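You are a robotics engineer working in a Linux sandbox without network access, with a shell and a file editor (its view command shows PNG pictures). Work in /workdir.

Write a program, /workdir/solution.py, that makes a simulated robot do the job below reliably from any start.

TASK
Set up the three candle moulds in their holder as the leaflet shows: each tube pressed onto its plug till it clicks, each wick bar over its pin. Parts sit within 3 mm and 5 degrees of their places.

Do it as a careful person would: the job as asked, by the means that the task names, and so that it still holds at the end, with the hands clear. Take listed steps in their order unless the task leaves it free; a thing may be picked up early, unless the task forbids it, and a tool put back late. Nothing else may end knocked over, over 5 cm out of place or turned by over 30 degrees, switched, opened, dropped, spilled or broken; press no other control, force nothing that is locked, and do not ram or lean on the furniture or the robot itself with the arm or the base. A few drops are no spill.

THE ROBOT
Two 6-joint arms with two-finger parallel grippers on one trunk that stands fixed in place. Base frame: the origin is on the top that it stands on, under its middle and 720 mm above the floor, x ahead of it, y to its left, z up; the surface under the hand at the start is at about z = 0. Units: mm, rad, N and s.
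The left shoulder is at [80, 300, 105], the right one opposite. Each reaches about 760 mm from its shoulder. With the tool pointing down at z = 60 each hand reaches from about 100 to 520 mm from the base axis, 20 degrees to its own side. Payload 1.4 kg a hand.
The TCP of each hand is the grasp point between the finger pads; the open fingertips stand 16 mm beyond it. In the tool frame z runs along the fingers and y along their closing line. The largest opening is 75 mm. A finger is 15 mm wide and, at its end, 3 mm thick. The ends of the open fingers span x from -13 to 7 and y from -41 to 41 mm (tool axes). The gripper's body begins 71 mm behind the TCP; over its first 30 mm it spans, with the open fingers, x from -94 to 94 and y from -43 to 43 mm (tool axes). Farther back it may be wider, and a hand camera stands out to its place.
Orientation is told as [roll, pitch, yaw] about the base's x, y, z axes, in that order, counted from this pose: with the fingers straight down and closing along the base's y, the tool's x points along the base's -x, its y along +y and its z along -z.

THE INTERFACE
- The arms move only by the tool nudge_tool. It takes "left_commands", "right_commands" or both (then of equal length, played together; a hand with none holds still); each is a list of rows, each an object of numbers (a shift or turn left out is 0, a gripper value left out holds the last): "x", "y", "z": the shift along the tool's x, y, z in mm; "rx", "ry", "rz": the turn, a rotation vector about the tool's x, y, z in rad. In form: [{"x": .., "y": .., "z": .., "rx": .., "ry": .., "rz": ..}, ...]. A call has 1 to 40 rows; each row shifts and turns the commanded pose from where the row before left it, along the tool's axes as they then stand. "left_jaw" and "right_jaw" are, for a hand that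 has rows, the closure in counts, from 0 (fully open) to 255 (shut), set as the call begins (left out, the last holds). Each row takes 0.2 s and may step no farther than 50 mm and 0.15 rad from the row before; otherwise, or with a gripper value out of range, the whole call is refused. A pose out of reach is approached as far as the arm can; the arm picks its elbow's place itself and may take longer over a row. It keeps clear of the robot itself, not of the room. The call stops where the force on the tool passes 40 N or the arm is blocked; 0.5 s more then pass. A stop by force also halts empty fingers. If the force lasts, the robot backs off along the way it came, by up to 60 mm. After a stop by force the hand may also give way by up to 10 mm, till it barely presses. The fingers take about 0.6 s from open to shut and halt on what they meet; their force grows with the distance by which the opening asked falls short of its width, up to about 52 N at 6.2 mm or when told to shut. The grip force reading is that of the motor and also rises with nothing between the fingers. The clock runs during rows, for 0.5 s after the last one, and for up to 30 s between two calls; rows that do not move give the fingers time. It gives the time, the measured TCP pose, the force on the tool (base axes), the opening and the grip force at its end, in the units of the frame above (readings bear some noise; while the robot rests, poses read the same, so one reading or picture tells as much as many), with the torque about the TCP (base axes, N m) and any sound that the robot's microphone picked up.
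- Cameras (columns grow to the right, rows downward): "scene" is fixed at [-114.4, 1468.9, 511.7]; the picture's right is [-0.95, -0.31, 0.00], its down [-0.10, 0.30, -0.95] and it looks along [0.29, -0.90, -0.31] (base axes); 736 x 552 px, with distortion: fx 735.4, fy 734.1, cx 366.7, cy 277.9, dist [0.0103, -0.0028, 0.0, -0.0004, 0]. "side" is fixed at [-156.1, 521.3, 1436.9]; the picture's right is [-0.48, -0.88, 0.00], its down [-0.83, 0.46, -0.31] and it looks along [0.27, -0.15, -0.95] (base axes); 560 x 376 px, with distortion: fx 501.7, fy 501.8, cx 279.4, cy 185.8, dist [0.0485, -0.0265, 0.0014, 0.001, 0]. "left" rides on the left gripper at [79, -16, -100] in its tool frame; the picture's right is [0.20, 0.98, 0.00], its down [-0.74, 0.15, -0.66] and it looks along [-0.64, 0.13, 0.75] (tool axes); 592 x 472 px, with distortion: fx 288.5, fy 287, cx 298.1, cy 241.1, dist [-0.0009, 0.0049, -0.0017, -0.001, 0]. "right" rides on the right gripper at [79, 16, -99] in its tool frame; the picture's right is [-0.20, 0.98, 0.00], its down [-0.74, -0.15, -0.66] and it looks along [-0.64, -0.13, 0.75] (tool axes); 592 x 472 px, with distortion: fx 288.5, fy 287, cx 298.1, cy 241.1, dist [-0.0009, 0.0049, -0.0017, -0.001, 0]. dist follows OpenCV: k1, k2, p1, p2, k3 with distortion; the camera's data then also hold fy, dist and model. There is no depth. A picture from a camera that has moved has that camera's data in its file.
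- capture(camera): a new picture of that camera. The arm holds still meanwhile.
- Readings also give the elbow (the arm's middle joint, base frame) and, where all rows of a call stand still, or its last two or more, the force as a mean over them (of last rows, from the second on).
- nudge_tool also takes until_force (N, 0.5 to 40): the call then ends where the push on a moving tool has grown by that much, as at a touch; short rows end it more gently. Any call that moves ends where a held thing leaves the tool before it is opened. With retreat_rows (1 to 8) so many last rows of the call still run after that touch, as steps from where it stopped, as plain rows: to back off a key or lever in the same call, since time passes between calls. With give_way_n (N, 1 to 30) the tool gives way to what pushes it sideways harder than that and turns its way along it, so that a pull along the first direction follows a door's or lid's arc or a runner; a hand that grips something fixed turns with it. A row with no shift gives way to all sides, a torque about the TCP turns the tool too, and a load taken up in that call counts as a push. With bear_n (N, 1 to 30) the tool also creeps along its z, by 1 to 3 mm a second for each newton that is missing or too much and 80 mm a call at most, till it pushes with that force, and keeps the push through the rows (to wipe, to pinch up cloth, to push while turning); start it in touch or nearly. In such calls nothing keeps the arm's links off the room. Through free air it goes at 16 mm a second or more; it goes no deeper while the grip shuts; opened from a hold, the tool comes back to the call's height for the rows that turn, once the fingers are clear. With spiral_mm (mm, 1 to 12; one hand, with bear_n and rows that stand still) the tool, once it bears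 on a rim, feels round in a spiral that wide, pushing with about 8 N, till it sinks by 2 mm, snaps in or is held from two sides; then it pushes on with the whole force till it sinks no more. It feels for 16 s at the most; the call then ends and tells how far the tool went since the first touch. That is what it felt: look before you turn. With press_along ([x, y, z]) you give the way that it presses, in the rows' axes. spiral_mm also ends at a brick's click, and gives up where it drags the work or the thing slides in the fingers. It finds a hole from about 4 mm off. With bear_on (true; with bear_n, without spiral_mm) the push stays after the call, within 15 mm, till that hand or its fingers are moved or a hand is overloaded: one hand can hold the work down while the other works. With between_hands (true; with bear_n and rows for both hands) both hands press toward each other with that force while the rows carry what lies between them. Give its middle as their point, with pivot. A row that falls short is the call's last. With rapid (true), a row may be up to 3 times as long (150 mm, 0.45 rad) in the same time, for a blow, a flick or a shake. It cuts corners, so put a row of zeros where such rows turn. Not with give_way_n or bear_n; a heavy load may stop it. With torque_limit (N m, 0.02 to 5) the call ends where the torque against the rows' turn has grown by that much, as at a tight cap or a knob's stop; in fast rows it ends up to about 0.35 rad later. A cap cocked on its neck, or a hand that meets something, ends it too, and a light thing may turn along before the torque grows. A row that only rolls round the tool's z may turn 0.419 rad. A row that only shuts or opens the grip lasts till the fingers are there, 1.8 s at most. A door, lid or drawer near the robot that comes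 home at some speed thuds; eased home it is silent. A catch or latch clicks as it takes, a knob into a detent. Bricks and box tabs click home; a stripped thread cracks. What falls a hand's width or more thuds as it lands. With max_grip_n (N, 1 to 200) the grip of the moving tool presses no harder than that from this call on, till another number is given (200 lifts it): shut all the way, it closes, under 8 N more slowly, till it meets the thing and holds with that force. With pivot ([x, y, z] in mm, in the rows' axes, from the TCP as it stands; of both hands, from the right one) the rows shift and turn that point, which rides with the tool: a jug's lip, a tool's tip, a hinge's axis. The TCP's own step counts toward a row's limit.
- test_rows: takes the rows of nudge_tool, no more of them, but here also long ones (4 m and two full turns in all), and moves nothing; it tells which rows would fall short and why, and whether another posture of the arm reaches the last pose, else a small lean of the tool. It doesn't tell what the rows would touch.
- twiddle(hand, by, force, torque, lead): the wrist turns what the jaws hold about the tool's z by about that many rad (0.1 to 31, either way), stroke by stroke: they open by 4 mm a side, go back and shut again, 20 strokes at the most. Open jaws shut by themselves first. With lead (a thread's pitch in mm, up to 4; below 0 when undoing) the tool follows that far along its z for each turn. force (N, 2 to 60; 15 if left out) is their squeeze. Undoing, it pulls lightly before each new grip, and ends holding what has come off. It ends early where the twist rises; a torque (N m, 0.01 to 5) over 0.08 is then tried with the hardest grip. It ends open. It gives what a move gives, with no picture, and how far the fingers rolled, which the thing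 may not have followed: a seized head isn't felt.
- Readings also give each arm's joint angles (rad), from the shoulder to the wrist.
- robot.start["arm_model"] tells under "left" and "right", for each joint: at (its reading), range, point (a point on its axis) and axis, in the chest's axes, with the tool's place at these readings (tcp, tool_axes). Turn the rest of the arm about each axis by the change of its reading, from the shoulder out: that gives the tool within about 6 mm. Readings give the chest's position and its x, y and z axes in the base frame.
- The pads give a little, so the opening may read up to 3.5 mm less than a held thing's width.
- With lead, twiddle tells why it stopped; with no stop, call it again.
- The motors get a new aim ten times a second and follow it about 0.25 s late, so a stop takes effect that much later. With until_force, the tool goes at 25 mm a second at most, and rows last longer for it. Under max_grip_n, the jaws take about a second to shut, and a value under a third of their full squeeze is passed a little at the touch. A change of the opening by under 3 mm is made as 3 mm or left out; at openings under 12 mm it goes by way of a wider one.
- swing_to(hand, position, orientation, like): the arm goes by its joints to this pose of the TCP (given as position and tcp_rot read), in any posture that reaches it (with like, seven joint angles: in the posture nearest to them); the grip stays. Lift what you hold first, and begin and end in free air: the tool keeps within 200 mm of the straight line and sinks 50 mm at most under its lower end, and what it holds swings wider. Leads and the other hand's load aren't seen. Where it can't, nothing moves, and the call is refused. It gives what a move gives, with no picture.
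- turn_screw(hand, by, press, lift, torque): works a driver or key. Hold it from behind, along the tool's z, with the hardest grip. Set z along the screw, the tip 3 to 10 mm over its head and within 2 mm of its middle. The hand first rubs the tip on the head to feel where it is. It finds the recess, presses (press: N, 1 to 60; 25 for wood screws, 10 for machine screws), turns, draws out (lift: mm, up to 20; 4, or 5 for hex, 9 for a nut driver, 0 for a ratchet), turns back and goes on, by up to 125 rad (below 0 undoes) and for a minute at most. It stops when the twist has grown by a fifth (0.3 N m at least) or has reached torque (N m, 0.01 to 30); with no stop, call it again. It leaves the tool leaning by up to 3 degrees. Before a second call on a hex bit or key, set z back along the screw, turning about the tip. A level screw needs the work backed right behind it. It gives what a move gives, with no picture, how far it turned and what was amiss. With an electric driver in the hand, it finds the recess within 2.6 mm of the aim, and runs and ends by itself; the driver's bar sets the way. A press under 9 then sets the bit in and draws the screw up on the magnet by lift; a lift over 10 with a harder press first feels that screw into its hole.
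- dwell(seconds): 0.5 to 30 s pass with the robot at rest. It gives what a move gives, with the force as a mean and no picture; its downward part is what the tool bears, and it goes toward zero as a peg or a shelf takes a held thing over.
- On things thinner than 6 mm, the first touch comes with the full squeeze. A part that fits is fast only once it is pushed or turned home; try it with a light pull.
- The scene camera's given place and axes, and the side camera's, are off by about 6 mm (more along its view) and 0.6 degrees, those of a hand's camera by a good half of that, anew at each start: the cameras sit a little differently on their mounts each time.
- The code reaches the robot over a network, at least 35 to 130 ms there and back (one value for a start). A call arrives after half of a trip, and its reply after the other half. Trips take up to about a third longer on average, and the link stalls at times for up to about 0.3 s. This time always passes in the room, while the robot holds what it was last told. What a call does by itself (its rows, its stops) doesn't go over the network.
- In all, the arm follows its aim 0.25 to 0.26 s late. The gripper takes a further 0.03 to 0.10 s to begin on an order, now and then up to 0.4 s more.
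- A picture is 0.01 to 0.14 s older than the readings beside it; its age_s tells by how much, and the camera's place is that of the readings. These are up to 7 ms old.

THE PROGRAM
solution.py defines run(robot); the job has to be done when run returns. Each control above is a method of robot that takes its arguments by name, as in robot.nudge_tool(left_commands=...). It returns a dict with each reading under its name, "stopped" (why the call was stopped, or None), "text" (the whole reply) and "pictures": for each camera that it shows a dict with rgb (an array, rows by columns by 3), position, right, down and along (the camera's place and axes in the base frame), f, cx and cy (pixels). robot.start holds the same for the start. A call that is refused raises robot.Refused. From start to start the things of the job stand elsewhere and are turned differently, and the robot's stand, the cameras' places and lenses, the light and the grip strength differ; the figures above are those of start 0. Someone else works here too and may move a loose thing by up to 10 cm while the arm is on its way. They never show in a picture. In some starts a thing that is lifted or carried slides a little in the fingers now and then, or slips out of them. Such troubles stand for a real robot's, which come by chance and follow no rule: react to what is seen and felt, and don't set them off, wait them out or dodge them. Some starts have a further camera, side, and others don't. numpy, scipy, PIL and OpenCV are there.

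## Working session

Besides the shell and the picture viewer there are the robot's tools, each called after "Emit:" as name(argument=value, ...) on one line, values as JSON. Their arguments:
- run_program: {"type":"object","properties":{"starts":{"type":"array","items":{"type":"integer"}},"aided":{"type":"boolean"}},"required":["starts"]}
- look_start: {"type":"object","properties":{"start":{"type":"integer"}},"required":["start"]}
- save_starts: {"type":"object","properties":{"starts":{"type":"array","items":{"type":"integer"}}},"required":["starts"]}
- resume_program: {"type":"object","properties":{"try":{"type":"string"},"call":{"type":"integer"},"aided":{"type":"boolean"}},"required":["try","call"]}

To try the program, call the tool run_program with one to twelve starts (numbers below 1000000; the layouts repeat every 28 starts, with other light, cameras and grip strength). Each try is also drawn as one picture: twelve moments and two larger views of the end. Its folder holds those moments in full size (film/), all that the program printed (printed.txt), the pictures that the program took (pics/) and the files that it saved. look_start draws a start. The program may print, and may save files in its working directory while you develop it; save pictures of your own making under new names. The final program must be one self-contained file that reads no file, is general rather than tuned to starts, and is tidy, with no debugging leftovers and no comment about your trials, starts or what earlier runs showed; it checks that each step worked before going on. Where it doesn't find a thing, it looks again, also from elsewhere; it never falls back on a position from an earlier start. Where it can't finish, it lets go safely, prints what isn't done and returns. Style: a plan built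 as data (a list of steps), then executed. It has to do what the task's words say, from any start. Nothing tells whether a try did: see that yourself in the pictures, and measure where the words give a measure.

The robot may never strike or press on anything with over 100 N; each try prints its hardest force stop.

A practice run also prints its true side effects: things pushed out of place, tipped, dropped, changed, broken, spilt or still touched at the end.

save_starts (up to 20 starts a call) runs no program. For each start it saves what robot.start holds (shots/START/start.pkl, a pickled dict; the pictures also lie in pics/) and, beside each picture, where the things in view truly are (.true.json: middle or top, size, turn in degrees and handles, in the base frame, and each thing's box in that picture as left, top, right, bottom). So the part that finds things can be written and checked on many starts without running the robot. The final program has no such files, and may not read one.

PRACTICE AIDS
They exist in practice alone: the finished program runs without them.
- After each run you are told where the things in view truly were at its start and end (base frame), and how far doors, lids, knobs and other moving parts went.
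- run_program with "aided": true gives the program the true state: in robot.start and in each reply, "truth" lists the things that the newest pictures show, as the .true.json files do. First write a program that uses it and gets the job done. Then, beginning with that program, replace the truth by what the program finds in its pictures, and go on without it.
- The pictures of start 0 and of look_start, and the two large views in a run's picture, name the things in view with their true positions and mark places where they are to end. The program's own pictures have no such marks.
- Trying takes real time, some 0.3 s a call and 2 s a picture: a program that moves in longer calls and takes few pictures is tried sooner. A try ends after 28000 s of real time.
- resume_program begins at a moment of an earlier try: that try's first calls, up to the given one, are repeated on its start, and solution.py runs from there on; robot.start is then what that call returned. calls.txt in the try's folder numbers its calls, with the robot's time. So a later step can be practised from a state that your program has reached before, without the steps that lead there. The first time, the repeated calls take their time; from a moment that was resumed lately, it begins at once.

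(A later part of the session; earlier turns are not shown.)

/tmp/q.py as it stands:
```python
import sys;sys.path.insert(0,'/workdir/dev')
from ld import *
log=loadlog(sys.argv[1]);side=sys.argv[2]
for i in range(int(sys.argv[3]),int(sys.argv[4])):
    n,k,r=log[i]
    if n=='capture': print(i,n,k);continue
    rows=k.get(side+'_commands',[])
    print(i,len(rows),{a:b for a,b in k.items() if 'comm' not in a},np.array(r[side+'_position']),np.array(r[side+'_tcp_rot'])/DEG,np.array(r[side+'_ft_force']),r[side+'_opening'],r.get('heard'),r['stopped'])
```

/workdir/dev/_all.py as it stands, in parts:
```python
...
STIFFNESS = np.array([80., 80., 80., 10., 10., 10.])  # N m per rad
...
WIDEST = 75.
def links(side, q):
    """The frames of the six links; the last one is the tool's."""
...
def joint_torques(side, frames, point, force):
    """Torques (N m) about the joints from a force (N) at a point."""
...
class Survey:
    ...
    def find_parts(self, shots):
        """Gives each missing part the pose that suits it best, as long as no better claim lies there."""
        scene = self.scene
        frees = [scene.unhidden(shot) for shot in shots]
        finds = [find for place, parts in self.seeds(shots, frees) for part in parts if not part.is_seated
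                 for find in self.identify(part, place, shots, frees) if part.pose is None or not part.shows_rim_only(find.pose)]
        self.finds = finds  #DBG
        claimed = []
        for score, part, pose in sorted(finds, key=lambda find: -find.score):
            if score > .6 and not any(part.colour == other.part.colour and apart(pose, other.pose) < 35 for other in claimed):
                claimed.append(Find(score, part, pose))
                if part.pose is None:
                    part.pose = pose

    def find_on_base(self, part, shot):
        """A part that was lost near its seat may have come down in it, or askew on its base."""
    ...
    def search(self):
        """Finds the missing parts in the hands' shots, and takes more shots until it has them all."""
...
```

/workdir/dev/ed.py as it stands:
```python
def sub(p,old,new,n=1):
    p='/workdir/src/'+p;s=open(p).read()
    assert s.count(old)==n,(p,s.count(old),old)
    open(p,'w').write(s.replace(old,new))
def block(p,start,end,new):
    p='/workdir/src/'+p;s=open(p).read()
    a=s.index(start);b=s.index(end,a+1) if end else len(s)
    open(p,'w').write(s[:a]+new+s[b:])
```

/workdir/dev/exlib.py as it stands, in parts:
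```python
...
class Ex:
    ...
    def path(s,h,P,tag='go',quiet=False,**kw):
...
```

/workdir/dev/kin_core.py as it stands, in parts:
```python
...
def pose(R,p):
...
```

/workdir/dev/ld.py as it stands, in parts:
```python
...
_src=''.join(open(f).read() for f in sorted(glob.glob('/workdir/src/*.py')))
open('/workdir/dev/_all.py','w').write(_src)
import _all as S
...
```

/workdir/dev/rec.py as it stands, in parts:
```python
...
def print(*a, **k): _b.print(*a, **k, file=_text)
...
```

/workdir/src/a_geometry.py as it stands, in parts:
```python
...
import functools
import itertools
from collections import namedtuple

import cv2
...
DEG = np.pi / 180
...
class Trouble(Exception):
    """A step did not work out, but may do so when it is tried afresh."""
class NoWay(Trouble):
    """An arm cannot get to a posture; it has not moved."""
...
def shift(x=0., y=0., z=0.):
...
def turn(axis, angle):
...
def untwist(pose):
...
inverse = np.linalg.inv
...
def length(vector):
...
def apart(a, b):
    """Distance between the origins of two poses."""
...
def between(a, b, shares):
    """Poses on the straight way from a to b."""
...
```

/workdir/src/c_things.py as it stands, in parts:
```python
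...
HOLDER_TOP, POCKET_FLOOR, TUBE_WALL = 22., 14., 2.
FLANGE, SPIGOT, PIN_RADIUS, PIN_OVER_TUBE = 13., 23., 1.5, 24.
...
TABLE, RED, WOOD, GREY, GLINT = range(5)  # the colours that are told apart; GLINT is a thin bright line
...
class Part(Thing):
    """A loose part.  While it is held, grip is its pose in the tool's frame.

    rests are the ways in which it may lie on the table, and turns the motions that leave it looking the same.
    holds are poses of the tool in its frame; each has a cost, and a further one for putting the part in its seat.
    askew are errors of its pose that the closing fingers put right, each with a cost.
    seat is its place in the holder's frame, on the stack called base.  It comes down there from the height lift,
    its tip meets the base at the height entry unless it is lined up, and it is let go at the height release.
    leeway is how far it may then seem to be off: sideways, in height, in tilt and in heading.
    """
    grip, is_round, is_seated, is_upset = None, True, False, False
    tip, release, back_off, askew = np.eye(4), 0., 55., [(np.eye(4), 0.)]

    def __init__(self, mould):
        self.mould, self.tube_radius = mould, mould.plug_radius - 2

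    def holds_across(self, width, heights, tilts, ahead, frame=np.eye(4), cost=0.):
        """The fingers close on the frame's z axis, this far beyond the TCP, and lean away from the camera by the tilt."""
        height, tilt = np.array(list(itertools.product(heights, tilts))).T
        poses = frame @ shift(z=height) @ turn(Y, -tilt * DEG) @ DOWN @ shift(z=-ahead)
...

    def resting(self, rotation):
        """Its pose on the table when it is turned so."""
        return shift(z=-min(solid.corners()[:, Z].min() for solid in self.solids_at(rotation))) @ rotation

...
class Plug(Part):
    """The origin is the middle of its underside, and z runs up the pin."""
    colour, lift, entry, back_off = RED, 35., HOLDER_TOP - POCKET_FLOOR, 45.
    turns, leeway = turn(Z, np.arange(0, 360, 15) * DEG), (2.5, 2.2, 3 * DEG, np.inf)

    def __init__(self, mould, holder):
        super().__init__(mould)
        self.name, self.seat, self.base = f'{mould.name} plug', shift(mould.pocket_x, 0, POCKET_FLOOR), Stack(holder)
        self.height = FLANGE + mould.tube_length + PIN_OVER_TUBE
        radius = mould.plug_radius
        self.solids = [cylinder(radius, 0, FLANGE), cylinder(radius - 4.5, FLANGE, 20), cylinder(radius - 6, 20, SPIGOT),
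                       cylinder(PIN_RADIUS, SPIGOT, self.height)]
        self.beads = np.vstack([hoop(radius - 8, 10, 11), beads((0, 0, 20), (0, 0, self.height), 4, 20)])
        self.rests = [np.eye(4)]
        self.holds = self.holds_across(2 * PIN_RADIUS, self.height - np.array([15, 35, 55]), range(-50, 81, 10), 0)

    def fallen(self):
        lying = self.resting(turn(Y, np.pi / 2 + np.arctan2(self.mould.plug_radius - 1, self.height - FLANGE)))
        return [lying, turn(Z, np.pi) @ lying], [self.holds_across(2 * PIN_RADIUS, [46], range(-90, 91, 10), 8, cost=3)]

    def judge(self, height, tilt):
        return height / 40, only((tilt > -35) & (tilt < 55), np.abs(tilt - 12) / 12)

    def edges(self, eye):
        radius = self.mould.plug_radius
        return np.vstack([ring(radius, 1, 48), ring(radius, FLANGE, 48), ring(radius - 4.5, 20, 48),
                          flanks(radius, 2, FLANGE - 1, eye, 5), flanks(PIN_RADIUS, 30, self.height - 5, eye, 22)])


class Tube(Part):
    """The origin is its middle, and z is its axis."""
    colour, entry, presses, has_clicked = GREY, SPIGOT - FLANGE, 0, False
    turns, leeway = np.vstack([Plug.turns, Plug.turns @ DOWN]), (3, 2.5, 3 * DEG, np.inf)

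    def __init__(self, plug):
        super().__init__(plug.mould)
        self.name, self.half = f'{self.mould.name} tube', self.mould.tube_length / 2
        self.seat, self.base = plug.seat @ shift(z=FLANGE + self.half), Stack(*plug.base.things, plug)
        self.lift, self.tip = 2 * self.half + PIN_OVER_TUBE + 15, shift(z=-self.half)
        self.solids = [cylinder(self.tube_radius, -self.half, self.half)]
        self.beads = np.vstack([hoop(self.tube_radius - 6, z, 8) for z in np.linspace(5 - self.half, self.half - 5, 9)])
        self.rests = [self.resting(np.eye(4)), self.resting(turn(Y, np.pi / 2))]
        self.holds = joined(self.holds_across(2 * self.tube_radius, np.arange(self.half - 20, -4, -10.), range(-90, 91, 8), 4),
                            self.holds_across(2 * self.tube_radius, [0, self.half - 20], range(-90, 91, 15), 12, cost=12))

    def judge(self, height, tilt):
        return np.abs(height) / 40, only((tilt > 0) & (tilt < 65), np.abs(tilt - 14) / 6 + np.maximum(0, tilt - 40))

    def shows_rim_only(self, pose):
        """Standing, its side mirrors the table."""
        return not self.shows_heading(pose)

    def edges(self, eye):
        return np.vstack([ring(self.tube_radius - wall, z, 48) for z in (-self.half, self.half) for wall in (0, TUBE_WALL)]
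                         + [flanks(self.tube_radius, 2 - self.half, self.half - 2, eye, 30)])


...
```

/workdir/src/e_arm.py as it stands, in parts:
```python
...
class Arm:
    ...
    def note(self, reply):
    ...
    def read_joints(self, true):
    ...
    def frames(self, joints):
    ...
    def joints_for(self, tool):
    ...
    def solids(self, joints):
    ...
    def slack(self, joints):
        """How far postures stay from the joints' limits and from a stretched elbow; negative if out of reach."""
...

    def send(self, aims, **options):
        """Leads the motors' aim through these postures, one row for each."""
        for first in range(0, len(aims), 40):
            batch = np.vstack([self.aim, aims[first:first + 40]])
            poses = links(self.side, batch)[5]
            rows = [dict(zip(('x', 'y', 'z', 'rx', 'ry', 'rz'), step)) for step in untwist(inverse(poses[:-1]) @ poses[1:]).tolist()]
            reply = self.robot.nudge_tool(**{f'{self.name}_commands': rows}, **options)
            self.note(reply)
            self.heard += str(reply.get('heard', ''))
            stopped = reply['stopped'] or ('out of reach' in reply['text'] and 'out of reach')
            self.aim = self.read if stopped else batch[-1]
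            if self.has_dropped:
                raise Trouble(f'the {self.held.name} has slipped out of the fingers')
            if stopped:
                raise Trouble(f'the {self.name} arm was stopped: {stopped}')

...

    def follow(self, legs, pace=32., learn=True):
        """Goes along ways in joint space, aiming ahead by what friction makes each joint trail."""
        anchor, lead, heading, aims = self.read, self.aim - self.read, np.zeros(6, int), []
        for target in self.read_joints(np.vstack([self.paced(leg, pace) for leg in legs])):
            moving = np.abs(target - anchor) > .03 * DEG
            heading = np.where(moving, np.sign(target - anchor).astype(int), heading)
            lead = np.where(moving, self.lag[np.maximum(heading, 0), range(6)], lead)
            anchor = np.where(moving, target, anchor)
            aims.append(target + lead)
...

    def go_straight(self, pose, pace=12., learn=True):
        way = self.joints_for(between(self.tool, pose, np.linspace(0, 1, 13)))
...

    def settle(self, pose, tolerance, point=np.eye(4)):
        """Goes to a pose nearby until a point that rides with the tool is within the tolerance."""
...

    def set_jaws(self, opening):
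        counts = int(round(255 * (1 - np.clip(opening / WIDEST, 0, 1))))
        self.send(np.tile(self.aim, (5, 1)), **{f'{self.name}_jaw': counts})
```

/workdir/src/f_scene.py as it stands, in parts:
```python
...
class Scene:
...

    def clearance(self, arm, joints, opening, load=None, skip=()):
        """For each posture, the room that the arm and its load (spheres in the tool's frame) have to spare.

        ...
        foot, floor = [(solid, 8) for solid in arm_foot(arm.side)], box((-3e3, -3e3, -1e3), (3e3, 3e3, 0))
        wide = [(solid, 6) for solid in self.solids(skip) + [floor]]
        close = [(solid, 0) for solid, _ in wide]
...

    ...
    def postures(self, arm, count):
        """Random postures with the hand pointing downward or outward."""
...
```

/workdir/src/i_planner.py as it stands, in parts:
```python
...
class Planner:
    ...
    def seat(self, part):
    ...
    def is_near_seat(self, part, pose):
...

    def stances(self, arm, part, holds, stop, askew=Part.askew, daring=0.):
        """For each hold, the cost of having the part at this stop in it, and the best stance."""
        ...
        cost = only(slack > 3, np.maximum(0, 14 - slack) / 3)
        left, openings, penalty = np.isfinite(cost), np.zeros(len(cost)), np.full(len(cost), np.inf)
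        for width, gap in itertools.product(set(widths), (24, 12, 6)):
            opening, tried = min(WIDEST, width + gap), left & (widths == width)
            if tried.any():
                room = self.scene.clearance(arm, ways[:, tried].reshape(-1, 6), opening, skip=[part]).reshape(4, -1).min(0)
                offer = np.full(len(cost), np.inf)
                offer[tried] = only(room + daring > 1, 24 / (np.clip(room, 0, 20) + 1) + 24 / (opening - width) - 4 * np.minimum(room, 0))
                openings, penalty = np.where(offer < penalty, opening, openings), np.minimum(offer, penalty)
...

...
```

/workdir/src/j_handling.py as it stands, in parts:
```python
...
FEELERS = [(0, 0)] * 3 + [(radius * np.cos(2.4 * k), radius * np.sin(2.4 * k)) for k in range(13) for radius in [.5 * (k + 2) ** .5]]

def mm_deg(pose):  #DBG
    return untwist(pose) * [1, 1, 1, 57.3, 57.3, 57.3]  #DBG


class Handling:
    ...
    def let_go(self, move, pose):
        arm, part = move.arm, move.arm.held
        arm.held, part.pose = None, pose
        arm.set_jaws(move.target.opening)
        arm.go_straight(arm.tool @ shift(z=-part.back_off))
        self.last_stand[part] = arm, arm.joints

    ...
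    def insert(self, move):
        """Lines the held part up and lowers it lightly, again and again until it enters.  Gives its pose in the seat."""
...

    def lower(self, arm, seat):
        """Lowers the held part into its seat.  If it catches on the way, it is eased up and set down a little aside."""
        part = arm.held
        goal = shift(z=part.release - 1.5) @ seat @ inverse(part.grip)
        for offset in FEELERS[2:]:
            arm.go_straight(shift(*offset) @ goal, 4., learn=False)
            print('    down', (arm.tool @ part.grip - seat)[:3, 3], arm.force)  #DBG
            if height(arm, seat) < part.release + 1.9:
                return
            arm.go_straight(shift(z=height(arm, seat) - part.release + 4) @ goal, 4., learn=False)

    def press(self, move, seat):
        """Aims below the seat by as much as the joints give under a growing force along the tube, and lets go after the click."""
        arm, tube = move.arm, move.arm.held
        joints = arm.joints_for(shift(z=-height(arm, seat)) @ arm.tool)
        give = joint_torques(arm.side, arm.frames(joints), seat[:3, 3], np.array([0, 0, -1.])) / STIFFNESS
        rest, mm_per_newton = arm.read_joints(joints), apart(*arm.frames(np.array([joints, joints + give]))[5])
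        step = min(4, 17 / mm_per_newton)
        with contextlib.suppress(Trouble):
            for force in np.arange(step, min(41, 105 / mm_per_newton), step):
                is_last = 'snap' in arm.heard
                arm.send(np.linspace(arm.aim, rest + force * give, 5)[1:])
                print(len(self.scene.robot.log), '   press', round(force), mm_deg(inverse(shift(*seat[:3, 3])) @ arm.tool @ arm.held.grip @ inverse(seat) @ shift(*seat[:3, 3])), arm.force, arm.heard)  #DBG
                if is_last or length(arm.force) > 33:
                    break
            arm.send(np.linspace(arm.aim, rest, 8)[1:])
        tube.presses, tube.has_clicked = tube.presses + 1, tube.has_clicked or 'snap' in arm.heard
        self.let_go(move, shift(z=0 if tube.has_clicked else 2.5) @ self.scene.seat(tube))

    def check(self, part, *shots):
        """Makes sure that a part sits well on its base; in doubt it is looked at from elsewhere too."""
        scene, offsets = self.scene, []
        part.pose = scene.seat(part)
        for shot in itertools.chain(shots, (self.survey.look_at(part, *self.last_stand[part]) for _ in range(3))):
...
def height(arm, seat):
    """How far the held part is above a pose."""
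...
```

```bash
cd /workdir && cp -r src bak/src_d && cat > /tmp/e.py <<'E'
import sys;sys.path.insert(0,'/workdir/dev')
from ed import *
sub('a_geometry.py','import itertools\n','import itertools\nimport re\n')
block('e_arm.py','    def send(self, aims','    def follow(self','''    def give(self, joints, point):
        """By how much the aim has to lead these postures for each newton that the hand pushes down at a point."""
        return joint_torques(self.side, self.frames(joints), point, np.array([0, 0, -1.])) / STIFFNESS

    def steps(self, postures):
        """The shifts and turns, in the tool's axes, from each posture to the next."""
        poses = links(self.side, postures)[5]
        return untwist(inverse(poses[:-1]) @ poses[1:])

    def send(self, aims, **options):
        """Leads the motors' aim through these postures: one row for each, or more where that would be too long."""
        aims = np.vstack([self.aim, aims])
        counts = 1 + np.max(length(self.steps(aims).reshape(-1, 2, 3)) / (45, .135), 1).astype(int)
        aims = np.vstack([np.linspace(a, b, count + 1)[1:] for a, b, count in zip(aims, aims[1:], counts)])
        for first in range(0, len(aims), 40):
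            batch = np.vstack([self.aim, aims[first:first + 40]])
            steps = self.steps(batch)
            rows = [dict(zip(('x', 'y', 'z', 'rx', 'ry', 'rz'), step)) for step in steps.tolist()]
            reply = self.robot.nudge_tool(**{f'{self.name}_commands': rows}, **options)
            self.note(reply)
            self.heard += str(reply.get('heard', ''))
            self.aim = self.read if reply['stopped'] else batch[-1]
            fell_short = re.search(r'out of reach.*?row (\\d+).*?short by ([\\d.]+) mm', reply['text'])
            if fell_short and not reply['stopped']:
                row = int(fell_short[1])
                missing = min(1, float(fell_short[2]) / max(length(steps[row - 1, :3]), 1e-3))
                self.aim = batch[row] + missing * (batch[row - 1] - batch[row])
            if self.has_dropped:
                raise Trouble(f'the {self.held.name} has slipped out of the fingers')
            if reply['stopped'] or fell_short:
                raise Trouble(f'the {self.name} arm was stopped: {reply["stopped"] or "out of reach"}')

    def paced(self, postures, pace):
        """Spaces postures along a way: about pace mm a row, with an easy start and end."""
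        sizes = length(self.steps(postures).reshape(-1, 2, 3))
        rows = np.r_[0, np.cumsum(np.max(sizes / (pace, min(.1, pace / 220)), 1))]
        gaps = np.ones(int(np.ceil(rows[-1] + 1.7)))
        gaps[[0, -1]] = .3
        gaps[[1, -2]] *= .85
        marks = np.cumsum(gaps) / gaps.sum() * rows[-1]
        return np.transpose([np.interp(marks, rows, column) for column in postures.T])

''')
block('e_arm.py','    def go_straight(self','    def settle(self','''    def go_through(self, poses, pace, learn):
        way = self.joints_for(poses)
        if np.isnan(way).any():
            raise NoWay(f'the {self.name} arm cannot reach there')
        self.follow([way], pace, learn)

    def go_straight(self, pose, pace=12., learn=True):
        self.go_through(between(self.tool, pose, np.linspace(0, 1, 13)), pace, learn)

''')
sub('e_arm.py','''**{f'{self.name}_jaw': counts})
''','''**{f'{self.name}_jaw': counts})

    def release(self, opening):
        """Opens the jaws.  If the backs of the fingers meet something, they draw in again so as not to wedge."""
        self.held = None
        self.set_jaws(opening)
        if self.held_width + 7 < self.opening < opening - 1.2:
            self.set_jaws(self.opening - 4)
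''')
sub('f_scene.py','''    def clearance(self, arm, joints, opening, load=None, skip=()):''','''    def clearance(self, arm, joints, opening, load=None, skip=(), robot_only=False):''')
sub('f_scene.py','''        wide = [(solid, 6) for solid in self.solids(skip) + [floor]]''','''        wide = [] if robot_only else [(solid, 6) for solid in self.solids(skip) + [floor]]''')
# things
sub('c_things.py','''    leeway is how far''','''    push is the force that it may need to go home, and ledge tells that it may hang on a step on its way down.
    leeway is how far''')
sub('c_things.py','''    tip, release, back_off, askew = np.eye(4), 0., 55., [(np.eye(4), 0.)]''','''    tip, release, back_off, askew, push, ledge = np.eye(4), 0., 55., [(np.eye(4), 0.)], 0., False''')
sub('c_things.py','''    def resting(self, rotation):''','''    def widest_in_seat(self, width):
        """How far jaws that close on this width may open while it is in its seat."""
        return WIDEST

    def resting(self, rotation):''')
sub('c_things.py','''    colour, lift, entry, back_off = RED, 35., HOLDER_TOP - POCKET_FLOOR, 45.''','''    colour, lift, entry, back_off, ledge = RED, 35., HOLDER_TOP - POCKET_FLOOR, 45., True''')
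sub('c_things.py','''    colour, entry, presses, has_clicked = GREY, SPIGOT - FLANGE, 0, False''','''    colour, entry, push, presses, has_clicked = GREY, SPIGOT - FLANGE, 28., 0, False''')
sub('c_things.py','''    def judge(self, height, tilt):
        return np.minimum(np.abs(tilt - 10) / 15, 4)''','''    def widest_in_seat(self, width):
        """Fingertips beside the bar may dip into the tube, and have to stay clear of its wall."""
        return WIDEST if width > self.span - 5 else 2 * (self.tube_radius - TUBE_WALL) - 12

    def judge(self, height, tilt):
        return np.minimum(np.abs(tilt - 10) / 15, 4)''')
# planner
sub('i_planner.py','''        left, openings, penalty = np.isfinite(cost), np.zeros(len(cost)), np.full(len(cost), np.inf)
        for width, gap in itertools.product(set(widths), (24, 12, 6)):
            opening, tried = min(WIDEST, width + gap), left & (widths == width)
            if tried.any():''','''        left, openings, penalty = np.isfinite(cost), np.zeros(len(cost)), np.full(len(cost), np.inf)
        if stop.is_seat and part.push and left.any():
            cost[left] += self.strain(arm, ways[0, left], stop.pose[:3, 3], part.push)
        for width, gap in itertools.product(set(widths), (24, 12, 6)):
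            opening = min(width + gap, part.widest_in_seat(width) if self.is_near_seat(part, stop.pose) else WIDEST)
            tried = left & (widths == width) & (opening > width + 4)
            if tried.any():''')
sub('i_planner.py','''    def stances(self, arm''','''    def strain(self, arm, joints, point, force):
        """The cost of pushing down from these postures: the aim has to stay near, in reach and clear of the robot."""
        aims = joints + force * arm.give(joints, point)
        is_hampered = (arm.slack(aims) < 0) | (self.scene.clearance(arm, aims, WIDEST, robot_only=True) < -6)
        return 12 * is_hampered + np.maximum(0, apart(*arm.frames(np.array([joints, aims]))[5]) - 85) / 8

    def stances(self, arm''')
# handling
sub('j_handling.py','''        arm.held, part.pose = None, pose
        arm.set_jaws(move.target.opening)
''','''        part.pose = pose
        arm.release(move.target.opening)
''')
block('j_handling.py','    def lower(self','    def check(self','''    def lower(self, arm, seat):
        """Lowers the held part into its seat.  If it catches on the way, it is eased up and set down a little aside."""
        part = arm.held
        goal, hold = shift(z=part.release - 1.5) @ seat, inverse(part.grip)
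        for offset in FEELERS[2:8]:
            arm.go_straight(shift(*offset) @ goal @ hold, 4., learn=False)
            print('    down', (arm.tool @ part.grip - seat)[:3, 3], arm.force)  #DBG
            if part.ledge:
                arm.go_through(goal @ ROCKING @ hold, 6., learn=False)
                print('    down rocked', (arm.tool @ part.grip - seat)[:3, 3], arm.force)  #DBG
            if height(arm, seat) < part.release + 1.9:
                return
            arm.go_straight(shift(z=height(arm, seat) - part.release + 4) @ goal @ hold, 4., learn=False)

    def press(self, move, seat):
        """Aims below the seat by as much as the joints give under a growing force along the tube, and lets go after the click."""
        arm, tube = move.arm, move.arm.held
        joints = arm.joints_for(shift(z=-height(arm, seat)) @ arm.tool)
        rest, give = arm.read_joints(joints), arm.give(joints, seat[:3, 3])
        mm_per_newton = apart(*arm.frames(np.array([joints, joints + give]))[5])
        step = min(4, 17 / mm_per_newton)
        with contextlib.suppress(Trouble):
            for force in np.arange(step, min(41, 105 / mm_per_newton), step):
                is_last = 'snap' in arm.heard
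                arm.send(np.linspace(arm.aim, rest + force * give, 5)[1:])
                print(len(self.scene.robot.log), '   press', round(force), mm_deg(inverse(shift(*seat[:3, 3])) @ arm.tool @ arm.held.grip @ inverse(seat) @ shift(*seat[:3, 3])), arm.force, arm.heard)  #DBG
                if is_last or length(arm.force) > 33:
                    break
        arm.send(np.linspace(arm.aim, rest, 8)[1:])
        tube.presses, tube.has_clicked = tube.presses + 1, tube.has_clicked or 'snap' in arm.heard
        self.let_go(move, shift(z=0 if tube.has_clicked else 2.5) @ self.scene.seat(tube))

''')
sub('j_handling.py','''

def mm_deg''','''ROCKING = np.array([turn(Z, angle) @ turn(X, min(1, angle / 1.5, (10 - angle) / 3) * 2.5 * DEG) @ turn(Z, -angle)
                    for angle in np.linspace(0, 10, 61)])  # a tilt that goes round, under which a disc centres itself in a hole


def mm_deg''')
E
python3 /tmp/e.py && sed -n 1,16p src/j_handling.py && dev/mk.sh x3 && cat dev/p1.py | head -40
```

```text
# ---------------------------------------------------------------- taking and placing parts

NEARLY_KNOWN = np.array([4, 4, 2, .006, .006, .05])
IN_HAND = np.array([3, .4, 3, .008, .05, .008])
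SLID = np.array([6, .5, 6, .02, .2, .02])
IN_SEAT = np.array([2, 2, 3, .04, .04, .1])
FEELERS = [(0, 0)] * 3 + [(radius * np.cos(2.4 * k), radius * np.sin(2.4 * k)) for k in range(13) for radius in [.5 * (k + 2) ** .5]]
ROCKING = np.array([turn(Z, angle) @ turn(X, min(1, angle / 1.5, (10 - angle) / 3) * 2.5 * DEG) @ turn(Z, -angle)
                    for angle in np.linspace(0, 10, 61)])  # a tilt that goes round, under which a disc centres itself in a hole


def mm_deg(pose):  #DBG
    return untwist(pose) * [1, 1, 1, 57.3, 57.3, 57.3]  #DBG


class Handling:
from ld import *
from multiprocessing import Pool
def tilt(m): return np.arcsin(-m.hold[2,0])/DEG
def desc(m): return f"{m.arm.name[0]}w{m.width:.0f}t{tilt(m):.0f}"+('*' if not np.allclose(m.source.askew,np.eye(4)) else '')
def one(s):
    scene=scene_from_truth(s);pl=Planner(scene);line=[];T=time.time();n=0
    for p in scene.parts:
        with scene.foreseeing(p): later=pl.effort(p)
        if later>14 and pl.effort(p)<later-4:
            try: m=pl.next_move(p,pl.open_stops(p));line.append(f'ASIDE {p.name} {later:.0f} c{pl.debug[0]} {desc(m)}');p.pose=m.stop.pose;n+=1
            except Trouble: line.append('ASIDE FAIL '+p.name)
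    for p in scene.parts:
        out=[];cost=None;at=p.pose[:2,3].round()
        for _ in range(4):
            try: m=pl.next_move(p,[pl.seat(p)])
            except Trouble:
                out.append('FAIL-'+('seat' if pl.effort(p)<np.inf else 'source'));p.pose=pl.seat(p).pose;cost=999;break
            cost=cost or pl.debug[0];n+=1
            out.append(desc(m))
            p.pose=m.stop.pose
            if m.stop.is_seat: break
        if cost>45 or len(out)>2 or '*' in out[0] or (isinstance(p,Tube) and tilt(m)>40): line.append(f'{p.name}{at} c{cost} '+'>'.join(out))
    return f'{s} ({time.time()-T:.0f}s, {n}) '+' | '.join(line)
if __name__=='__main__':
    with Pool(2) as pool:
        for r in pool.imap(one,[int(a) for a in sys.argv[1:]] or LAYOUTS): print(r,flush=True)
```

```bash
cd /workdir && export OMP_NUM_THREADS=1; timeout 560 python3 dev/p1.py 2>&1 | cut -c1-250
```

```text
0 (11s, 13) 
1 (15s, 14) ASIDE long bar inf c15 lw14t20
2 (10s, 13) slim tube[102. 128.] c49 lw36t-60>lw36t30
3 (23s, 13) slim tube[ 118. -138.] c64 rw36t-90>rw36t54
4 (8s, 12) slim tube[399. 119.] c61 rw36t-60>lw36t38
5 (8s, 12) 
6 (6s, 12) 
7 (7s, 12) slim tube[125. 203.] c51 lw36t75>lw36t30
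9 (14s, 15) 
10 (7s, 12) 
11 (13s, 13) ASIDE middle bar inf c13 lw14t10
12 (10s, 14) ASIDE long bar inf c14 lw14t10
13 (11s, 14) 
14 (6s, 12) 
15 (7s, 13) 
16 (5s, 11) stout tube[316. 275.] c24 lw56t46
17 (6s, 12) 
18 (9s, 14) stout plug[746. -38.] c46 rw3t80>lw3t10 | slim tube[ 207. -205.] c49 rw36t-50>lw36t46
19 (6s, 11) 
20 (7s, 12) 
21 (7s, 12) 
22 (7s, 12) 
23 (6s, 12) 
24 (19s, 13) ASIDE long bar inf c14 lw14t15 | stout tube[142. 113.] c36 lw56t86>lw56t-42>lw56t22
25 (8s, 12) 
26 (9s, 13) 
27 (11s, 13) 
36 (9s, 13) slim tube[114. -79.] c46 lw36t-58>rw36t46 | long bar[  31. -152.] c27 rw14t10*
```

Emit:
run_program(starts=[1,13,16,17,18,23,25,26,27,24])

```text
start 1: the program ran to its end; ended at 977 s after 477 calls; force stops 0; side effects: none; picture: runs/019_start1/film.png
truly, at the start (base frame, mm): slim mould plug middle [408.0, 297.0, 84.0], turned 94.0 degrees; short wick bar middle [18.0, -122.0, 9.0], turned -105.0 degrees; middle mould plug middle [591.0, 427.0, 69.0], turned -46.0 degrees; middle wick bar middle [255.0, 300.0, 9.0], turned -121.0 degrees; stout mould plug middle [422.0, -31.0, 54.0], turned -170.0 degrees; long wick bar middle [565.0, 199.0, 9.0], turned -5.0 degrees; slim mould tube middle [341.0, -164.0, 18.0], turned 156.0 degrees; middle mould tube middle [173.0, -80.0, 23.0], turned 40.0 degrees; stout mould tube middle [232.0, 149.0, 27.0], turned -152.0 degrees; leaflet middle [742.0, 40.0, 133.0], turned -129.0 degrees
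truly, at the end (base frame, mm): slim mould plug middle [431.0, 177.0, 98.0], turned 38.0 degrees; short wick bar middle [431.0, 177.0, 160.0], turned 44.0 degrees; middle mould plug middle [370.0, 116.0, 83.0], turned -137.0 degrees; middle wick bar middle [370.0, 116.0, 130.0], turned -134.0 degrees; stout mould plug middle [307.0, 53.0, 68.0], turned -146.0 degrees; long wick bar middle [307.0, 53.0, 100.0], turned 45.0 degrees; slim mould tube middle [431.0, 177.0, 92.0], turned -91.0 degrees; middle mould tube middle [370.0, 116.0, 77.0], turned -90.0 degrees; stout mould tube middle [307.0, 53.0, 62.0], turned 135.0 degrees
The three moulds are set up.
cpu 140

start 13: the program ran to its end; ended at 901 s after 434 calls; force stops 0; side effects: none; picture: runs/019_start13/film.png
truly, at the start (base frame, mm): slim mould plug middle [394.0, 313.0, 84.0], turned -40.0 degrees; short wick bar middle [133.0, -118.0, 9.0], turned 171.0 degrees; middle mould plug middle [529.0, 458.0, 69.0], turned -59.0 degrees; middle wick bar middle [566.0, 345.0, 9.0], turned -173.0 degrees; stout mould plug middle [393.0, 435.0, 54.0], turned -72.0 degrees; long wick bar middle [620.0, 279.0, 9.0], turned -134.0 degrees; slim mould tube middle [276.0, -152.0, 18.0], turned -147.0 degrees; middle mould tube middle [403.0, 29.0, 23.0], turned 29.0 degrees; stout mould tube middle [328.0, 256.0, 27.0], turned 75.0 degrees; leaflet middle [633.0, -25.0, 133.0], turned -145.0 degrees
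truly, at the end (base frame, mm): slim mould plug middle [431.0, 178.0, 98.0], turned -99.0 degrees; short wick bar middle [432.0, 179.0, 160.0], turned -135.0 degrees; middle mould plug middle [370.0, 117.0, 83.0], turned -152.0 degrees; middle wick bar middle [370.0, 116.0, 130.0], turned 45.0 degrees; stout mould plug middle [306.0, 53.0, 68.0], turned -26.0 degrees; long wick bar middle [306.0, 52.0, 100.0], turned 45.0 degrees; slim mould tube middle [431.0, 178.0, 92.0], turned -30.0 degrees; middle mould tube middle [370.0, 117.0, 77.0], turned 60.0 degrees; stout mould tube middle [306.0, 53.0, 62.0], turned 135.0 degrees
The three moulds are set up.
cpu 124

start 16: the program ran to its end; ended at 763 s after 385 calls; force stops 0; side effects: none; picture: runs/019_start16/film.png
truly, at the start (base frame, mm): slim mould plug middle [452.0, 561.0, 84.0], turned 15.0 degrees; short wick bar middle [376.0, 55.0, 9.0], turned -65.0 degrees; middle mould plug middle [542.0, 305.0, 69.0], turned 44.0 degrees; middle wick bar middle [646.0, 315.0, 9.0], turned 70.0 degrees; stout mould plug middle [600.0, 419.0, 54.0], turned 74.0 degrees; long wick bar middle [338.0, 475.0, 9.0], turned 105.0 degrees; slim mould tube middle [141.0, 161.0, 18.0], turned 70.0 degrees; middle mould tube middle [173.0, -78.0, 23.0], turned -82.0 degrees; stout mould tube middle [316.0, 275.0, 27.0], turned -68.0 degrees; leaflet middle [639.0, 49.0, 133.0], turned -131.0 degrees
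truly, at the end (base frame, mm): slim mould plug middle [431.0, 247.0, 98.0], turned 63.0 degrees; short wick bar middle [430.0, 248.0, 160.0], turned -135.0 degrees; middle mould plug middle [371.0, 187.0, 83.0], turned 87.0 degrees; middle wick bar middle [371.0, 186.0, 130.0], turned 45.0 degrees; stout mould plug middle [308.0, 123.0, 68.0], turned -3.0 degrees; long wick bar middle [307.0, 123.0, 100.0], turned -135.0 degrees; slim mould tube middle [431.0, 247.0, 92.0], turned -166.0 degrees; middle mould tube middle [371.0, 187.0, 77.0], turned 150.0 degrees; stout mould tube middle [308.0, 123.0, 62.0], turned -149.0 degrees; leaflet middle [-164.0, -756.0, 133.0], turned -135.0 degrees
The three moulds are set up.
cpu 105

start 17: the program ran to its end; ended at 811 s after 400 calls; force stops 0; side effects: none; picture: runs/019_start17/film.png
truly, at the start (base frame, mm): slim mould plug middle [391.0, -230.0, 84.0], turned 75.0 degrees; short wick bar middle [204.0, -136.0, 9.0], turned -105.0 degrees; middle mould plug middle [160.0, -6.0, 69.0], turned 134.0 degrees; middle wick bar middle [127.0, -175.0, 9.0], turned -83.0 degrees; stout mould plug middle [294.0, 101.0, 54.0], turned 9.0 degrees; long wick bar middle [432.0, -353.0, 9.0], turned 18.0 degrees; slim mould tube middle [314.0, -662.0, 18.0], turned -81.0 degrees; middle mould tube middle [312.0, -430.0, 23.0], turned -93.0 degrees; stout mould tube middle [193.0, -438.0, 27.0], turned -178.0 degrees; leaflet middle [555.0, -40.0, 133.0], turned -85.0 degrees
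truly, at the end (base frame, mm): slim mould plug middle [279.0, -170.0, 98.0], turned 68.0 degrees; short wick bar middle [278.0, -171.0, 160.0], turned -90.0 degrees; middle mould plug middle [279.0, -255.0, 83.0], turned 63.0 degrees; middle wick bar middle [279.0, -254.0, 130.0], turned 90.0 degrees; stout mould plug middle [280.0, -346.0, 68.0], turned -87.0 degrees; long wick bar middle [280.0, -346.0, 100.0], turned -90.0 degrees; slim mould tube middle [279.0, -170.0, 92.0], turned 60.0 degrees; middle mould tube middle [279.0, -255.0, 77.0], turned 148.0 degrees; stout mould tube middle [280.0, -346.0, 62.0], turned -106.0 degrees; flower block middle [225.0, 835.0, 9.0], turned -90.0 degrees
327 the middle bar is not seen where it should be
The three moulds are set up.
cpu 125

start 18: the program ran to its end; ended at 886 s after 447 calls; force stops 0; side effects: none; picture: runs/019_start18/film.png
truly, at the start (base frame, mm): slim mould plug middle [589.0, 21.0, 84.0], turned -69.0 degrees; short wick bar middle [293.0, 189.0, 9.0], turned 15.0 degrees; middle mould plug middle [780.0, 195.0, 69.0], turned -3.0 degrees; middle wick bar middle [527.0, 92.0, 9.0], turned -29.0 degrees; stout mould plug middle [746.0, -38.0, 54.0], turned -124.0 degrees; long wick bar middle [526.0, 222.0, 9.0], turned 169.0 degrees; slim mould tube middle [207.0, -205.0, 18.0], turned 91.0 degrees; middle mould tube middle [391.0, -96.0, 23.0], turned 2.0 degrees; stout mould tube middle [227.0, -56.0, 27.0], turned 15.0 degrees; leaflet middle [632.0, -250.0, 133.0], turned -180.0 degrees
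truly, at the end (base frame, mm): slim mould plug middle [429.0, 20.0, 98.0], turned -128.0 degrees; short wick bar middle [429.0, 19.0, 160.0], turned 0.0 degrees; middle mould plug middle [344.0, 21.0, 83.0], turned 57.0 degrees; middle wick bar middle [344.0, 21.0, 130.0], turned 0.0 degrees; stout mould plug middle [255.0, 19.0, 68.0], turned -65.0 degrees; long wick bar middle [255.0, 18.0, 100.0], turned -180.0 degrees; slim mould tube middle [429.0, 20.0, 92.0], turned -105.0 degrees; middle mould tube middle [344.0, 21.0, 77.0], turned 75.0 degrees; stout mould tube middle [255.0, 19.0, 62.0], turned 89.0 degrees; leaflet middle [632.0, -250.0, 133.0], turned -180.0 degrees
The three moulds are set up.
cpu 127

start 23: the program ran to its end; ended at 780 s after 376 calls; force stops 0; side effects: none; picture: runs/019_start23/film.png
truly, at the start (base frame, mm): slim mould plug middle [436.0, 400.0, 84.0], turned -5.0 degrees; short wick bar middle [398.0, -42.0, 9.0], turned 58.0 degrees; middle mould plug middle [360.0, 351.0, 69.0], turned -155.0 degrees; middle wick bar middle [542.0, 220.0, 9.0], turned -90.0 degrees; stout mould plug middle [656.0, 358.0, 54.0], turned -35.0 degrees; long wick bar middle [534.0, 419.0, 9.0], turned 94.0 degrees; slim mould tube middle [159.0, 188.0, 18.0], turned 124.0 degrees; middle mould tube middle [145.0, -16.0, 23.0], turned -120.0 degrees; stout mould tube middle [278.0, 284.0, 27.0], turned 89.0 degrees; leaflet middle [683.0, 61.0, 133.0], turned -126.0 degrees
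truly, at the end (base frame, mm): slim mould plug middle [431.0, 248.0, 98.0], turned -63.0 degrees; short wick bar middle [431.0, 249.0, 160.0], turned 45.0 degrees; middle mould plug middle [371.0, 188.0, 83.0], turned -171.0 degrees; middle wick bar middle [371.0, 188.0, 130.0], turned 45.0 degrees; stout mould plug middle [306.0, 124.0, 68.0], turned -12.0 degrees; long wick bar middle [306.0, 124.0, 100.0], turned 45.0 degrees; slim mould tube middle [431.0, 248.0, 92.0], turned -1.0 degrees; middle mould tube middle [371.0, 188.0, 77.0], turned 75.0 degrees; stout mould tube middle [306.0, 124.0, 62.0], turned -151.0 degrees
The three moulds are set up.
cpu 94

start 25: the program ran to its end; ended at 756 s after 371 calls; force stops 1, the hardest at 40 N; side effects: none; picture: runs/019_start25/film.png
truly, at the start (base frame, mm): slim mould plug middle [526.0, 72.0, 84.0], turned 31.0 degrees; short wick bar middle [437.0, -33.0, 9.0], turned -66.0 degrees; middle mould plug middle [649.0, 362.0, 69.0], turned 130.0 degrees; middle wick bar middle [177.0, 137.0, 9.0], turned -177.0 degrees; stout mould plug middle [437.0, 311.0, 54.0], turned 7.0 degrees; long wick bar middle [597.0, 286.0, 9.0], turned -139.0 degrees; slim mould tube middle [301.0, 238.0, 18.0], turned -77.0 degrees; middle mould tube middle [301.0, -50.0, 23.0], turned -2.0 degrees; stout mould tube middle [217.0, 41.0, 27.0], turned 81.0 degrees
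truly, at the end (base frame, mm): slim mould plug middle [466.0, 211.0, 98.0], turned 112.0 degrees; short wick bar middle [437.0, -33.0, 9.0], turned -66.0 degrees; middle mould plug middle [406.0, 151.0, 83.0], turned 175.0 degrees; middle wick bar middle [177.0, 137.0, 9.0], turned -177.0 degrees; stout mould plug middle [343.0, 87.0, 68.0], turned 64.0 degrees; long wick bar middle [597.0, 286.0, 9.0], turned -139.0 degrees; slim mould tube middle [605.0, 238.0, 18.0], turned 104.0 degrees; middle mould tube middle [406.0, 151.0, 77.0], turned 145.0 degrees; stout mould tube middle [343.0, 87.0, 62.0], turned -90.0 degrees
222 the middle tube cannot be put down as it is held
318 the slim plug is not seen where it should be
329 the left arm was stopped: out of reach
365 the left arm was stopped: stopped in row 3 (left hand): the force on the tool passed its l
371 the slim tube is not seen where it should be
371 the slim tube cannot be gripped on its plug
371 the slim tube cannot be gripped on its plug
371 the slim tube cannot be gripped on its plug
371 the slim tube cannot be gripped on its plug
Not done: press the slim tube onto its plug; lay the long bar over its
cpu 98

start 26: the program ran to its end; ended at 588 s after 238 calls; force stops 0; side effects: cm tube middle is still touched; picture: runs/019_start26/film.png
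truly, at the start (base frame, mm): slim mould plug middle [461.0, 103.0, 84.0], turned 131.0 degrees; short wick bar middle [487.0, -8.0, 9.0], turned -29.0 degrees; middle mould plug middle [686.0, 6.0, 69.0], turned 138.0 degrees; middle wick bar middle [458.0, -119.0, 9.0], turned 169.0 degrees; stout mould plug middle [255.0, -160.0, 54.0], turned 148.0 degrees; long wick bar middle [149.0, -163.0, 9.0], turned 122.0 degrees; slim mould tube middle [94.0, 120.0, 18.0], turned -10.0 degrees; middle mould tube middle [-110.0, 84.0, 23.0], turned -120.0 degrees; stout mould tube middle [136.0, 45.0, 27.0], turned 180.0 degrees; leaflet middle [589.0, -309.0, 133.0], turned -177.0 degrees
truly, at the end (base frame, mm): slim mould plug middle [381.0, -30.0, 98.0], turned 118.0 degrees; short wick bar middle [487.0, -8.0, 9.0], turned -29.0 degrees; middle mould plug middle [296.0, -31.0, 83.0], turned 109.0 degrees; middle wick bar middle [458.0, -119.0, 9.0], turned 169.0 degrees; stout mould plug middle [204.0, -29.0, 68.0], turned 153.0 degrees; long wick bar middle [149.0, -163.0, 9.0], turned 122.0 degrees; slim mould tube middle [94.0, 120.0, 18.0], turned -10.0 degrees; middle mould tube middle [-109.0, 85.0, 23.0], turned 150.0 degrees; stout mould tube middle [204.0, -29.0, 62.0], turned -105.0 degrees
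216 the right hand finds no place to look from
216 the right hand finds no place to look from
216 the right hand finds no place to look from
216 the right hand finds no place to look from
216 the right hand finds no place to look from
216 the right hand finds no place to look from
231 the right arm was stopped: out of reach
233 the middle tube cannot be put down
235 the middle tube cannot be put down
237 the middle tube cannot be put down
239 the middle tube cannot be put down
Not done: press the middle tube onto its plug; press the slim tube ont
cpu 764

start 27: the program ran to its end; ended at 1345 s after 494 calls; force stops 0; side effects: cm tube slim on the floor; picture: runs/019_start27/film.png
truly, at the start (base frame, mm): slim mould plug middle [259.0, 9.0, 84.0], turned 111.0 degrees; short wick bar middle [385.0, -315.0, 9.0], turned 119.0 degrees; middle mould plug middle [169.0, -142.0, 69.0], turned 81.0 degrees; middle wick bar middle [379.0, -71.0, 9.0], turned 169.0 degrees; stout mould plug middle [198.0, 150.0, 54.0], turned -84.0 degrees; long wick bar middle [106.0, -447.0, 9.0], turned -177.0 degrees; slim mould tube middle [413.0, -425.0, 18.0], turned -166.0 degrees; middle mould tube middle [307.0, -581.0, 23.0], turned 172.0 degrees; stout mould tube middle [242.0, -435.0, 28.0], turned -80.0 degrees; leaflet middle [576.0, 30.0, 133.0], turned -80.0 degrees
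truly, at the end (base frame, mm): slim mould plug middle [280.0, -171.0, 98.0], turned 92.0 degrees; short wick bar middle [385.0, -315.0, 9.0], turned 119.0 degrees; middle mould plug middle [279.0, -256.0, 83.0], turned 36.0 degrees; middle wick bar middle [379.0, -71.0, 9.0], turned 169.0 degrees; stout mould plug middle [280.0, -346.0, 68.0], turned 156.0 degrees; long wick bar middle [106.0, -447.0, 9.0], turned -177.0 degrees; slim mould tube middle [-301.0, -1689.0, -702.0], turned 14.0 degrees; middle mould tube middle [279.0, -256.0, 77.0], turned -149.0 degrees; stout mould tube middle [280.0, -346.0, 62.0], turned 147.0 degrees; flower block middle [225.0, 835.0, 9.0], turned -90.0 degrees
261 the slim tube has slipped out of the fingers
296 not found: slim tube
325 not found: slim tube
357 not found: slim tube
389 not found: slim tube
419 not found: slim tube
456 not found: slim tube
494 not found: slim tube
Not done: press the slim tube onto its plug; lay the long bar over its
cpu 239

start 24: the program ran to its end; ended at 801 s after 410 calls; force stops 0; side effects: none; picture: runs/019_start24/film.png
truly, at the start (base frame, mm): slim mould plug middle [634.0, 216.0, 84.0], turned 155.0 degrees; short wick bar middle [356.0, 239.0, 9.0], turned -121.0 degrees; middle mould plug middle [543.0, 331.0, 69.0], turned -45.0 degrees; middle wick bar middle [408.0, 307.0, 9.0], turned -84.0 degrees; stout mould plug middle [334.0, 497.0, 54.0], turned 64.0 degrees; long wick bar middle [493.0, 94.0, 9.0], turned 146.0 degrees; slim mould tube middle [416.0, 8.0, 18.0], turned -87.0 degrees; middle mould tube middle [232.0, 169.0, 50.0], turned -53.0 degrees; stout mould tube middle [142.0, 113.0, 27.0], turned -143.0 degrees; leaflet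 middle [707.0, 3.0, 133.0], turned -130.0 degrees
truly, at the end (base frame, mm): slim mould plug middle [466.0, 213.0, 98.0], turned 80.0 degrees; short wick bar middle [466.0, 214.0, 160.0], turned -135.0 degrees; middle mould plug middle [406.0, 153.0, 83.0], turned -17.0 degrees; middle wick bar middle [405.0, 152.0, 130.0], turned -135.0 degrees; stout mould plug middle [343.0, 89.0, 68.0], turned -41.0 degrees; long wick bar middle [344.0, 89.0, 100.0], turned -135.0 degrees; slim mould tube middle [466.0, 213.0, 92.0], turned 74.0 degrees; middle mould tube middle [406.0, 153.0, 77.0], turned 22.0 degrees; stout mould tube middle [343.0, 89.0, 62.0], turned 117.0 degrees
The three moulds are set up.
cpu 128
```

```bash
cd /workdir && export OMP_NUM_THREADS=1; grep -h "down rocked" runs/019_*/dbg.txt | awk '{print $0}' | sed 's/.*rocked//' | tr '\n' ';' | cut -c1-1500; echo; grep -h "check .* plug" runs/019_*/dbg.txt | sed 's/.*plug//' | tr '\n' ';'; echo; grep -n -B8 -A6 "slipped" runs/019_start27/dbg.txt; python3 /tmp/q.py 019_start27 right 250 264
```

```text
 [ 0.17 -0.23  0.41] [2.7 4.4 0. ]; [0.49 0.02 1.28] [ 3.8 -0.6  2.4]; [ 0.96  0.3  -0.13] [ 5.  -0.9  2.6]; [ 0.77 -0.34  0.57] [-1.1  2.4 -0.8]; [ 0.22 -1.37 -0.17] [ 3.1 -1.4  0.9]; [ 0.66 -1.04  0.16] [ 4.  -1.6  2.9]; [ 0.3  -2.08  2.57] [2.4 0.8 4.1]; [ 1.08 -2.81  1.89] [2.6 0.3 2.4]; [ 0.39 -0.15  0.6 ] [-2.6  4.4 -1.3]; [-0.07  0.65  0.24] [-3.6  1.9 -1.2]; [-0.26 -0.96  1.7 ] [ 1.5 -1.7  3.4]; [ 1.06 -0.15  0.62] [2.  0.4 3.2]; [ 0.14 -0.51 -0.11] [1.9 2.  4.1]; [ 1.22 -0.25  0.87] [-0.2  1.3  0.6]; [-0.83 -1.18  0.11] [-0.8  3.4 -1.1]; [ 0.28 -2.22  0.81] [ 4.  -0.8  2.1]; [ 2.17 -0.46  0.8 ] [-0.5  3.5 -0.7]; [ 0.93 -0.6   0.36] [ 3.9 -2.1  1.1]; [ 0.74 -1.4  -0.31] [ 3.1 -0.2  2.5]; [0.43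 0.   2.39] [ 2.6 -4.2  2.7]; [0.54 0.56 1.64] [ 3.2 -2.1  1.1]; [ 0.75 -0.97  0.56] [-1.8  1.4 -0.5]; [ 1.72 -0.89  0.43] [4.2 0.3 1.7]; [-0.98 -0.7  -0.08] [-1.1  1.3 -0.4]; [ 0.5  -0.67  0.8 ] [-1.4  1.7  1. ]; [ 0.68  0.46 -0.42] [-4.2  3.7 -1.9]; [-0.67  1.13  0.78] [1.8 2.8 2.4]; [ 0.21 -0.14  0.2 ] [2.8 2.7 1.9]; [ 0.5  -0.5   0.32] [-2.6  3.5 -1.3]; [1.05 0.2  0.27] [2.8 0.1 2. ]; [ 0.87 -0.31  0.09] [1.4 1.3 3.6]; [ 1.22 -0.21  0.35] [2.3 2.3 2.4];

 [-1.05  0.61  0.13  0.16  0.65  0.  ]; [-0.43  0.79  1.65  0.62 -1.15 -0.  ]; [-0.59  0.22  0.84  1.08 -0.28  0.  ]; [-0.16 -0.94  0.58 -0.19  0.71 -0.  ]; [-0.59 -0.23  0.6   0.99 -0.95  0.  ]; [ 0.66 -0.1   0.82  0.9  -0.21  0.  ]; [-0.23 -0.74  1.64  0.39 -1.85  0.  ]; [-0.81 -0.64  0.92 -0.69  0.85 -0.  ]; [-1.    0.15  1.57 -0.33  1.89 -0.  ]; [-0.63  0.23  1.42 -0.98 -0.85  0.01]; [ 0.75 -0.46  0.89  1.07 -0.93  0.  ]; [-0.85  0.93  1.12  1.27 -0.39  0.01]; [ 0.62 -0.46  0.6  -0.08  0.57 -0.  ]; [ 0.43  0.53  0.61 -0.14  0.62 -0.  ]; [ 0.43 -0.62  0.76  1.25  0.05  0.  ]; [ 0.04 -1.    0.11 -0.23 -0.03 -0.  ]; [ 0.96  0.19  0.83  1.06 -0.17  0.  ]; [ 0.24  0.53  0.86  1.48  0.2  -0.  ]; [ 0.92  0.55  0.88  0.77 -1.13  0.  ]; [-0.18 -0.62  0.36 -0.36  1.45 -0.  ]; [ 1.07 -0.17  1.36 -1.47  0.53 -0.  ]; [-0.24  0.04  0.25 -0.25  0.73 -0.  ]; [-1.52 -0.18  1.29 -0.15 -0.49  0.  ]; [ 0.13 -0.17  1.1  -0.75  2.56 -0.01]; [-0.88  1.    0.68  0.21  0.94  0.  ]; [ 0.02 -0.79  1.07  0.06  1.33  0.  ]; [-1.28  0.21  1.78 -0.06  1.55 -0.  ]; [-0.21 -0.8   0.34 -0.03 -1.13  0.  ]; [ 0.25 -0.5   0.34  0.86 -0.68  0.  ]; [-0.51  0.23  1.18  0.93 -0.9   0.  ];
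101-  check middle tube [-0.5   0.99  0.28  0.04  0.17 -0.  ]
102-    inspect slim tube [('slim tube', 0.82)] [0.28 0.19]
103-251 move slim tube right w 36.0 hold [3.06 0.   7.57] -50 from [ 413.41 -424.85   18.  ] to [ 220. -620.   65.] False (36, 13)
104-    see slim tube 0.99 21.4 [ 0.85  1.68 -0.4  -0.08  0.32  0.22]
105-    see slim tube 0.98 23.9 [-0.   -0.22  0.37  0.   -0.   -0.06]
106-    opening 34.8 grip 57.1
107-    held slim tube 1.0 25.7 [-0.02  0.03  0.1  -0.12 -0.06 -0.13]
108-   [call 260 stopped: stopped in row 13 (right hand): the held thing left the tool; the commanded pose is now the measured]
109:261 Trouble in the step "press the slim tube onto its plug": the slim tube has slipped out of the fingers
110-   missing ['slim tube']
111-   missing ['slim tube']
112-   missing ['slim tube']
113-   missing ['slim tube']
114-   missing ['slim tube']
115-   missing ['slim tube']
250 capture {'camera': 'right'}
251 19 {} [ 375.2 -428.8   58.4] [  1.83 -38.39  13.06] [-0.2  0.   2. ] 74.9 None None
252 5 {'right_jaw': 51} [ 375.3 -428.7   58. ] [  1.38 -38.1   13.41] [-0.9 -0.4  2.1] 59.9 None None
253 capture {'camera': 'right'}
254 6 {} [ 398.8 -423.3   28.4] [  1.89 -37.59  12.89] [-2.8  0.5 -0.6] 59.9 None None
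255 capture {'camera': 'right'}
256 5 {} [ 410.  -420.7   14.8] [  1.6  -37.7   13.41] [-1.1  0.1  1.7] 59.9 None None
257 5 {'right_jaw': 255} [ 410.1 -421.2   14.7] [  1.55 -37.7   13.18] [ 0.8 -1.4  3.2] 34.8 None None
258 5 {} [ 407.3 -419.9   47.3] [  2.12 -36.78  12.78] [ 2.  -2.3 -1.8] 34.8 None None
259 capture {'camera': 'right'}
260 27 {} [ 358.4 -549.7   80. ] [-30.6   -3.09  33.52] [-0.2  0.4  1.7] 0.0 None stopped in row 13 (right hand): the held thing left the tool; the commanded pose is now the measured one
261 0 {'seconds': 2} [ 358.8 -549.7   80.4] [-30.71  -3.09  33.58] [-0.7 -0.2 -0.2] 0.0 thud, thud None
262 5 {'right_jaw': 103} [ 358.6 -549.9   80.4] [-30.71  -3.09  33.58] [ 1.2 -0.1  0.1] 44.3 None None
263 8 {} [ 273.2 -498.2  207.6] [-16.33  11.57  55.29] [ 1.  -0.7 -0.7] 44.3 None None
```

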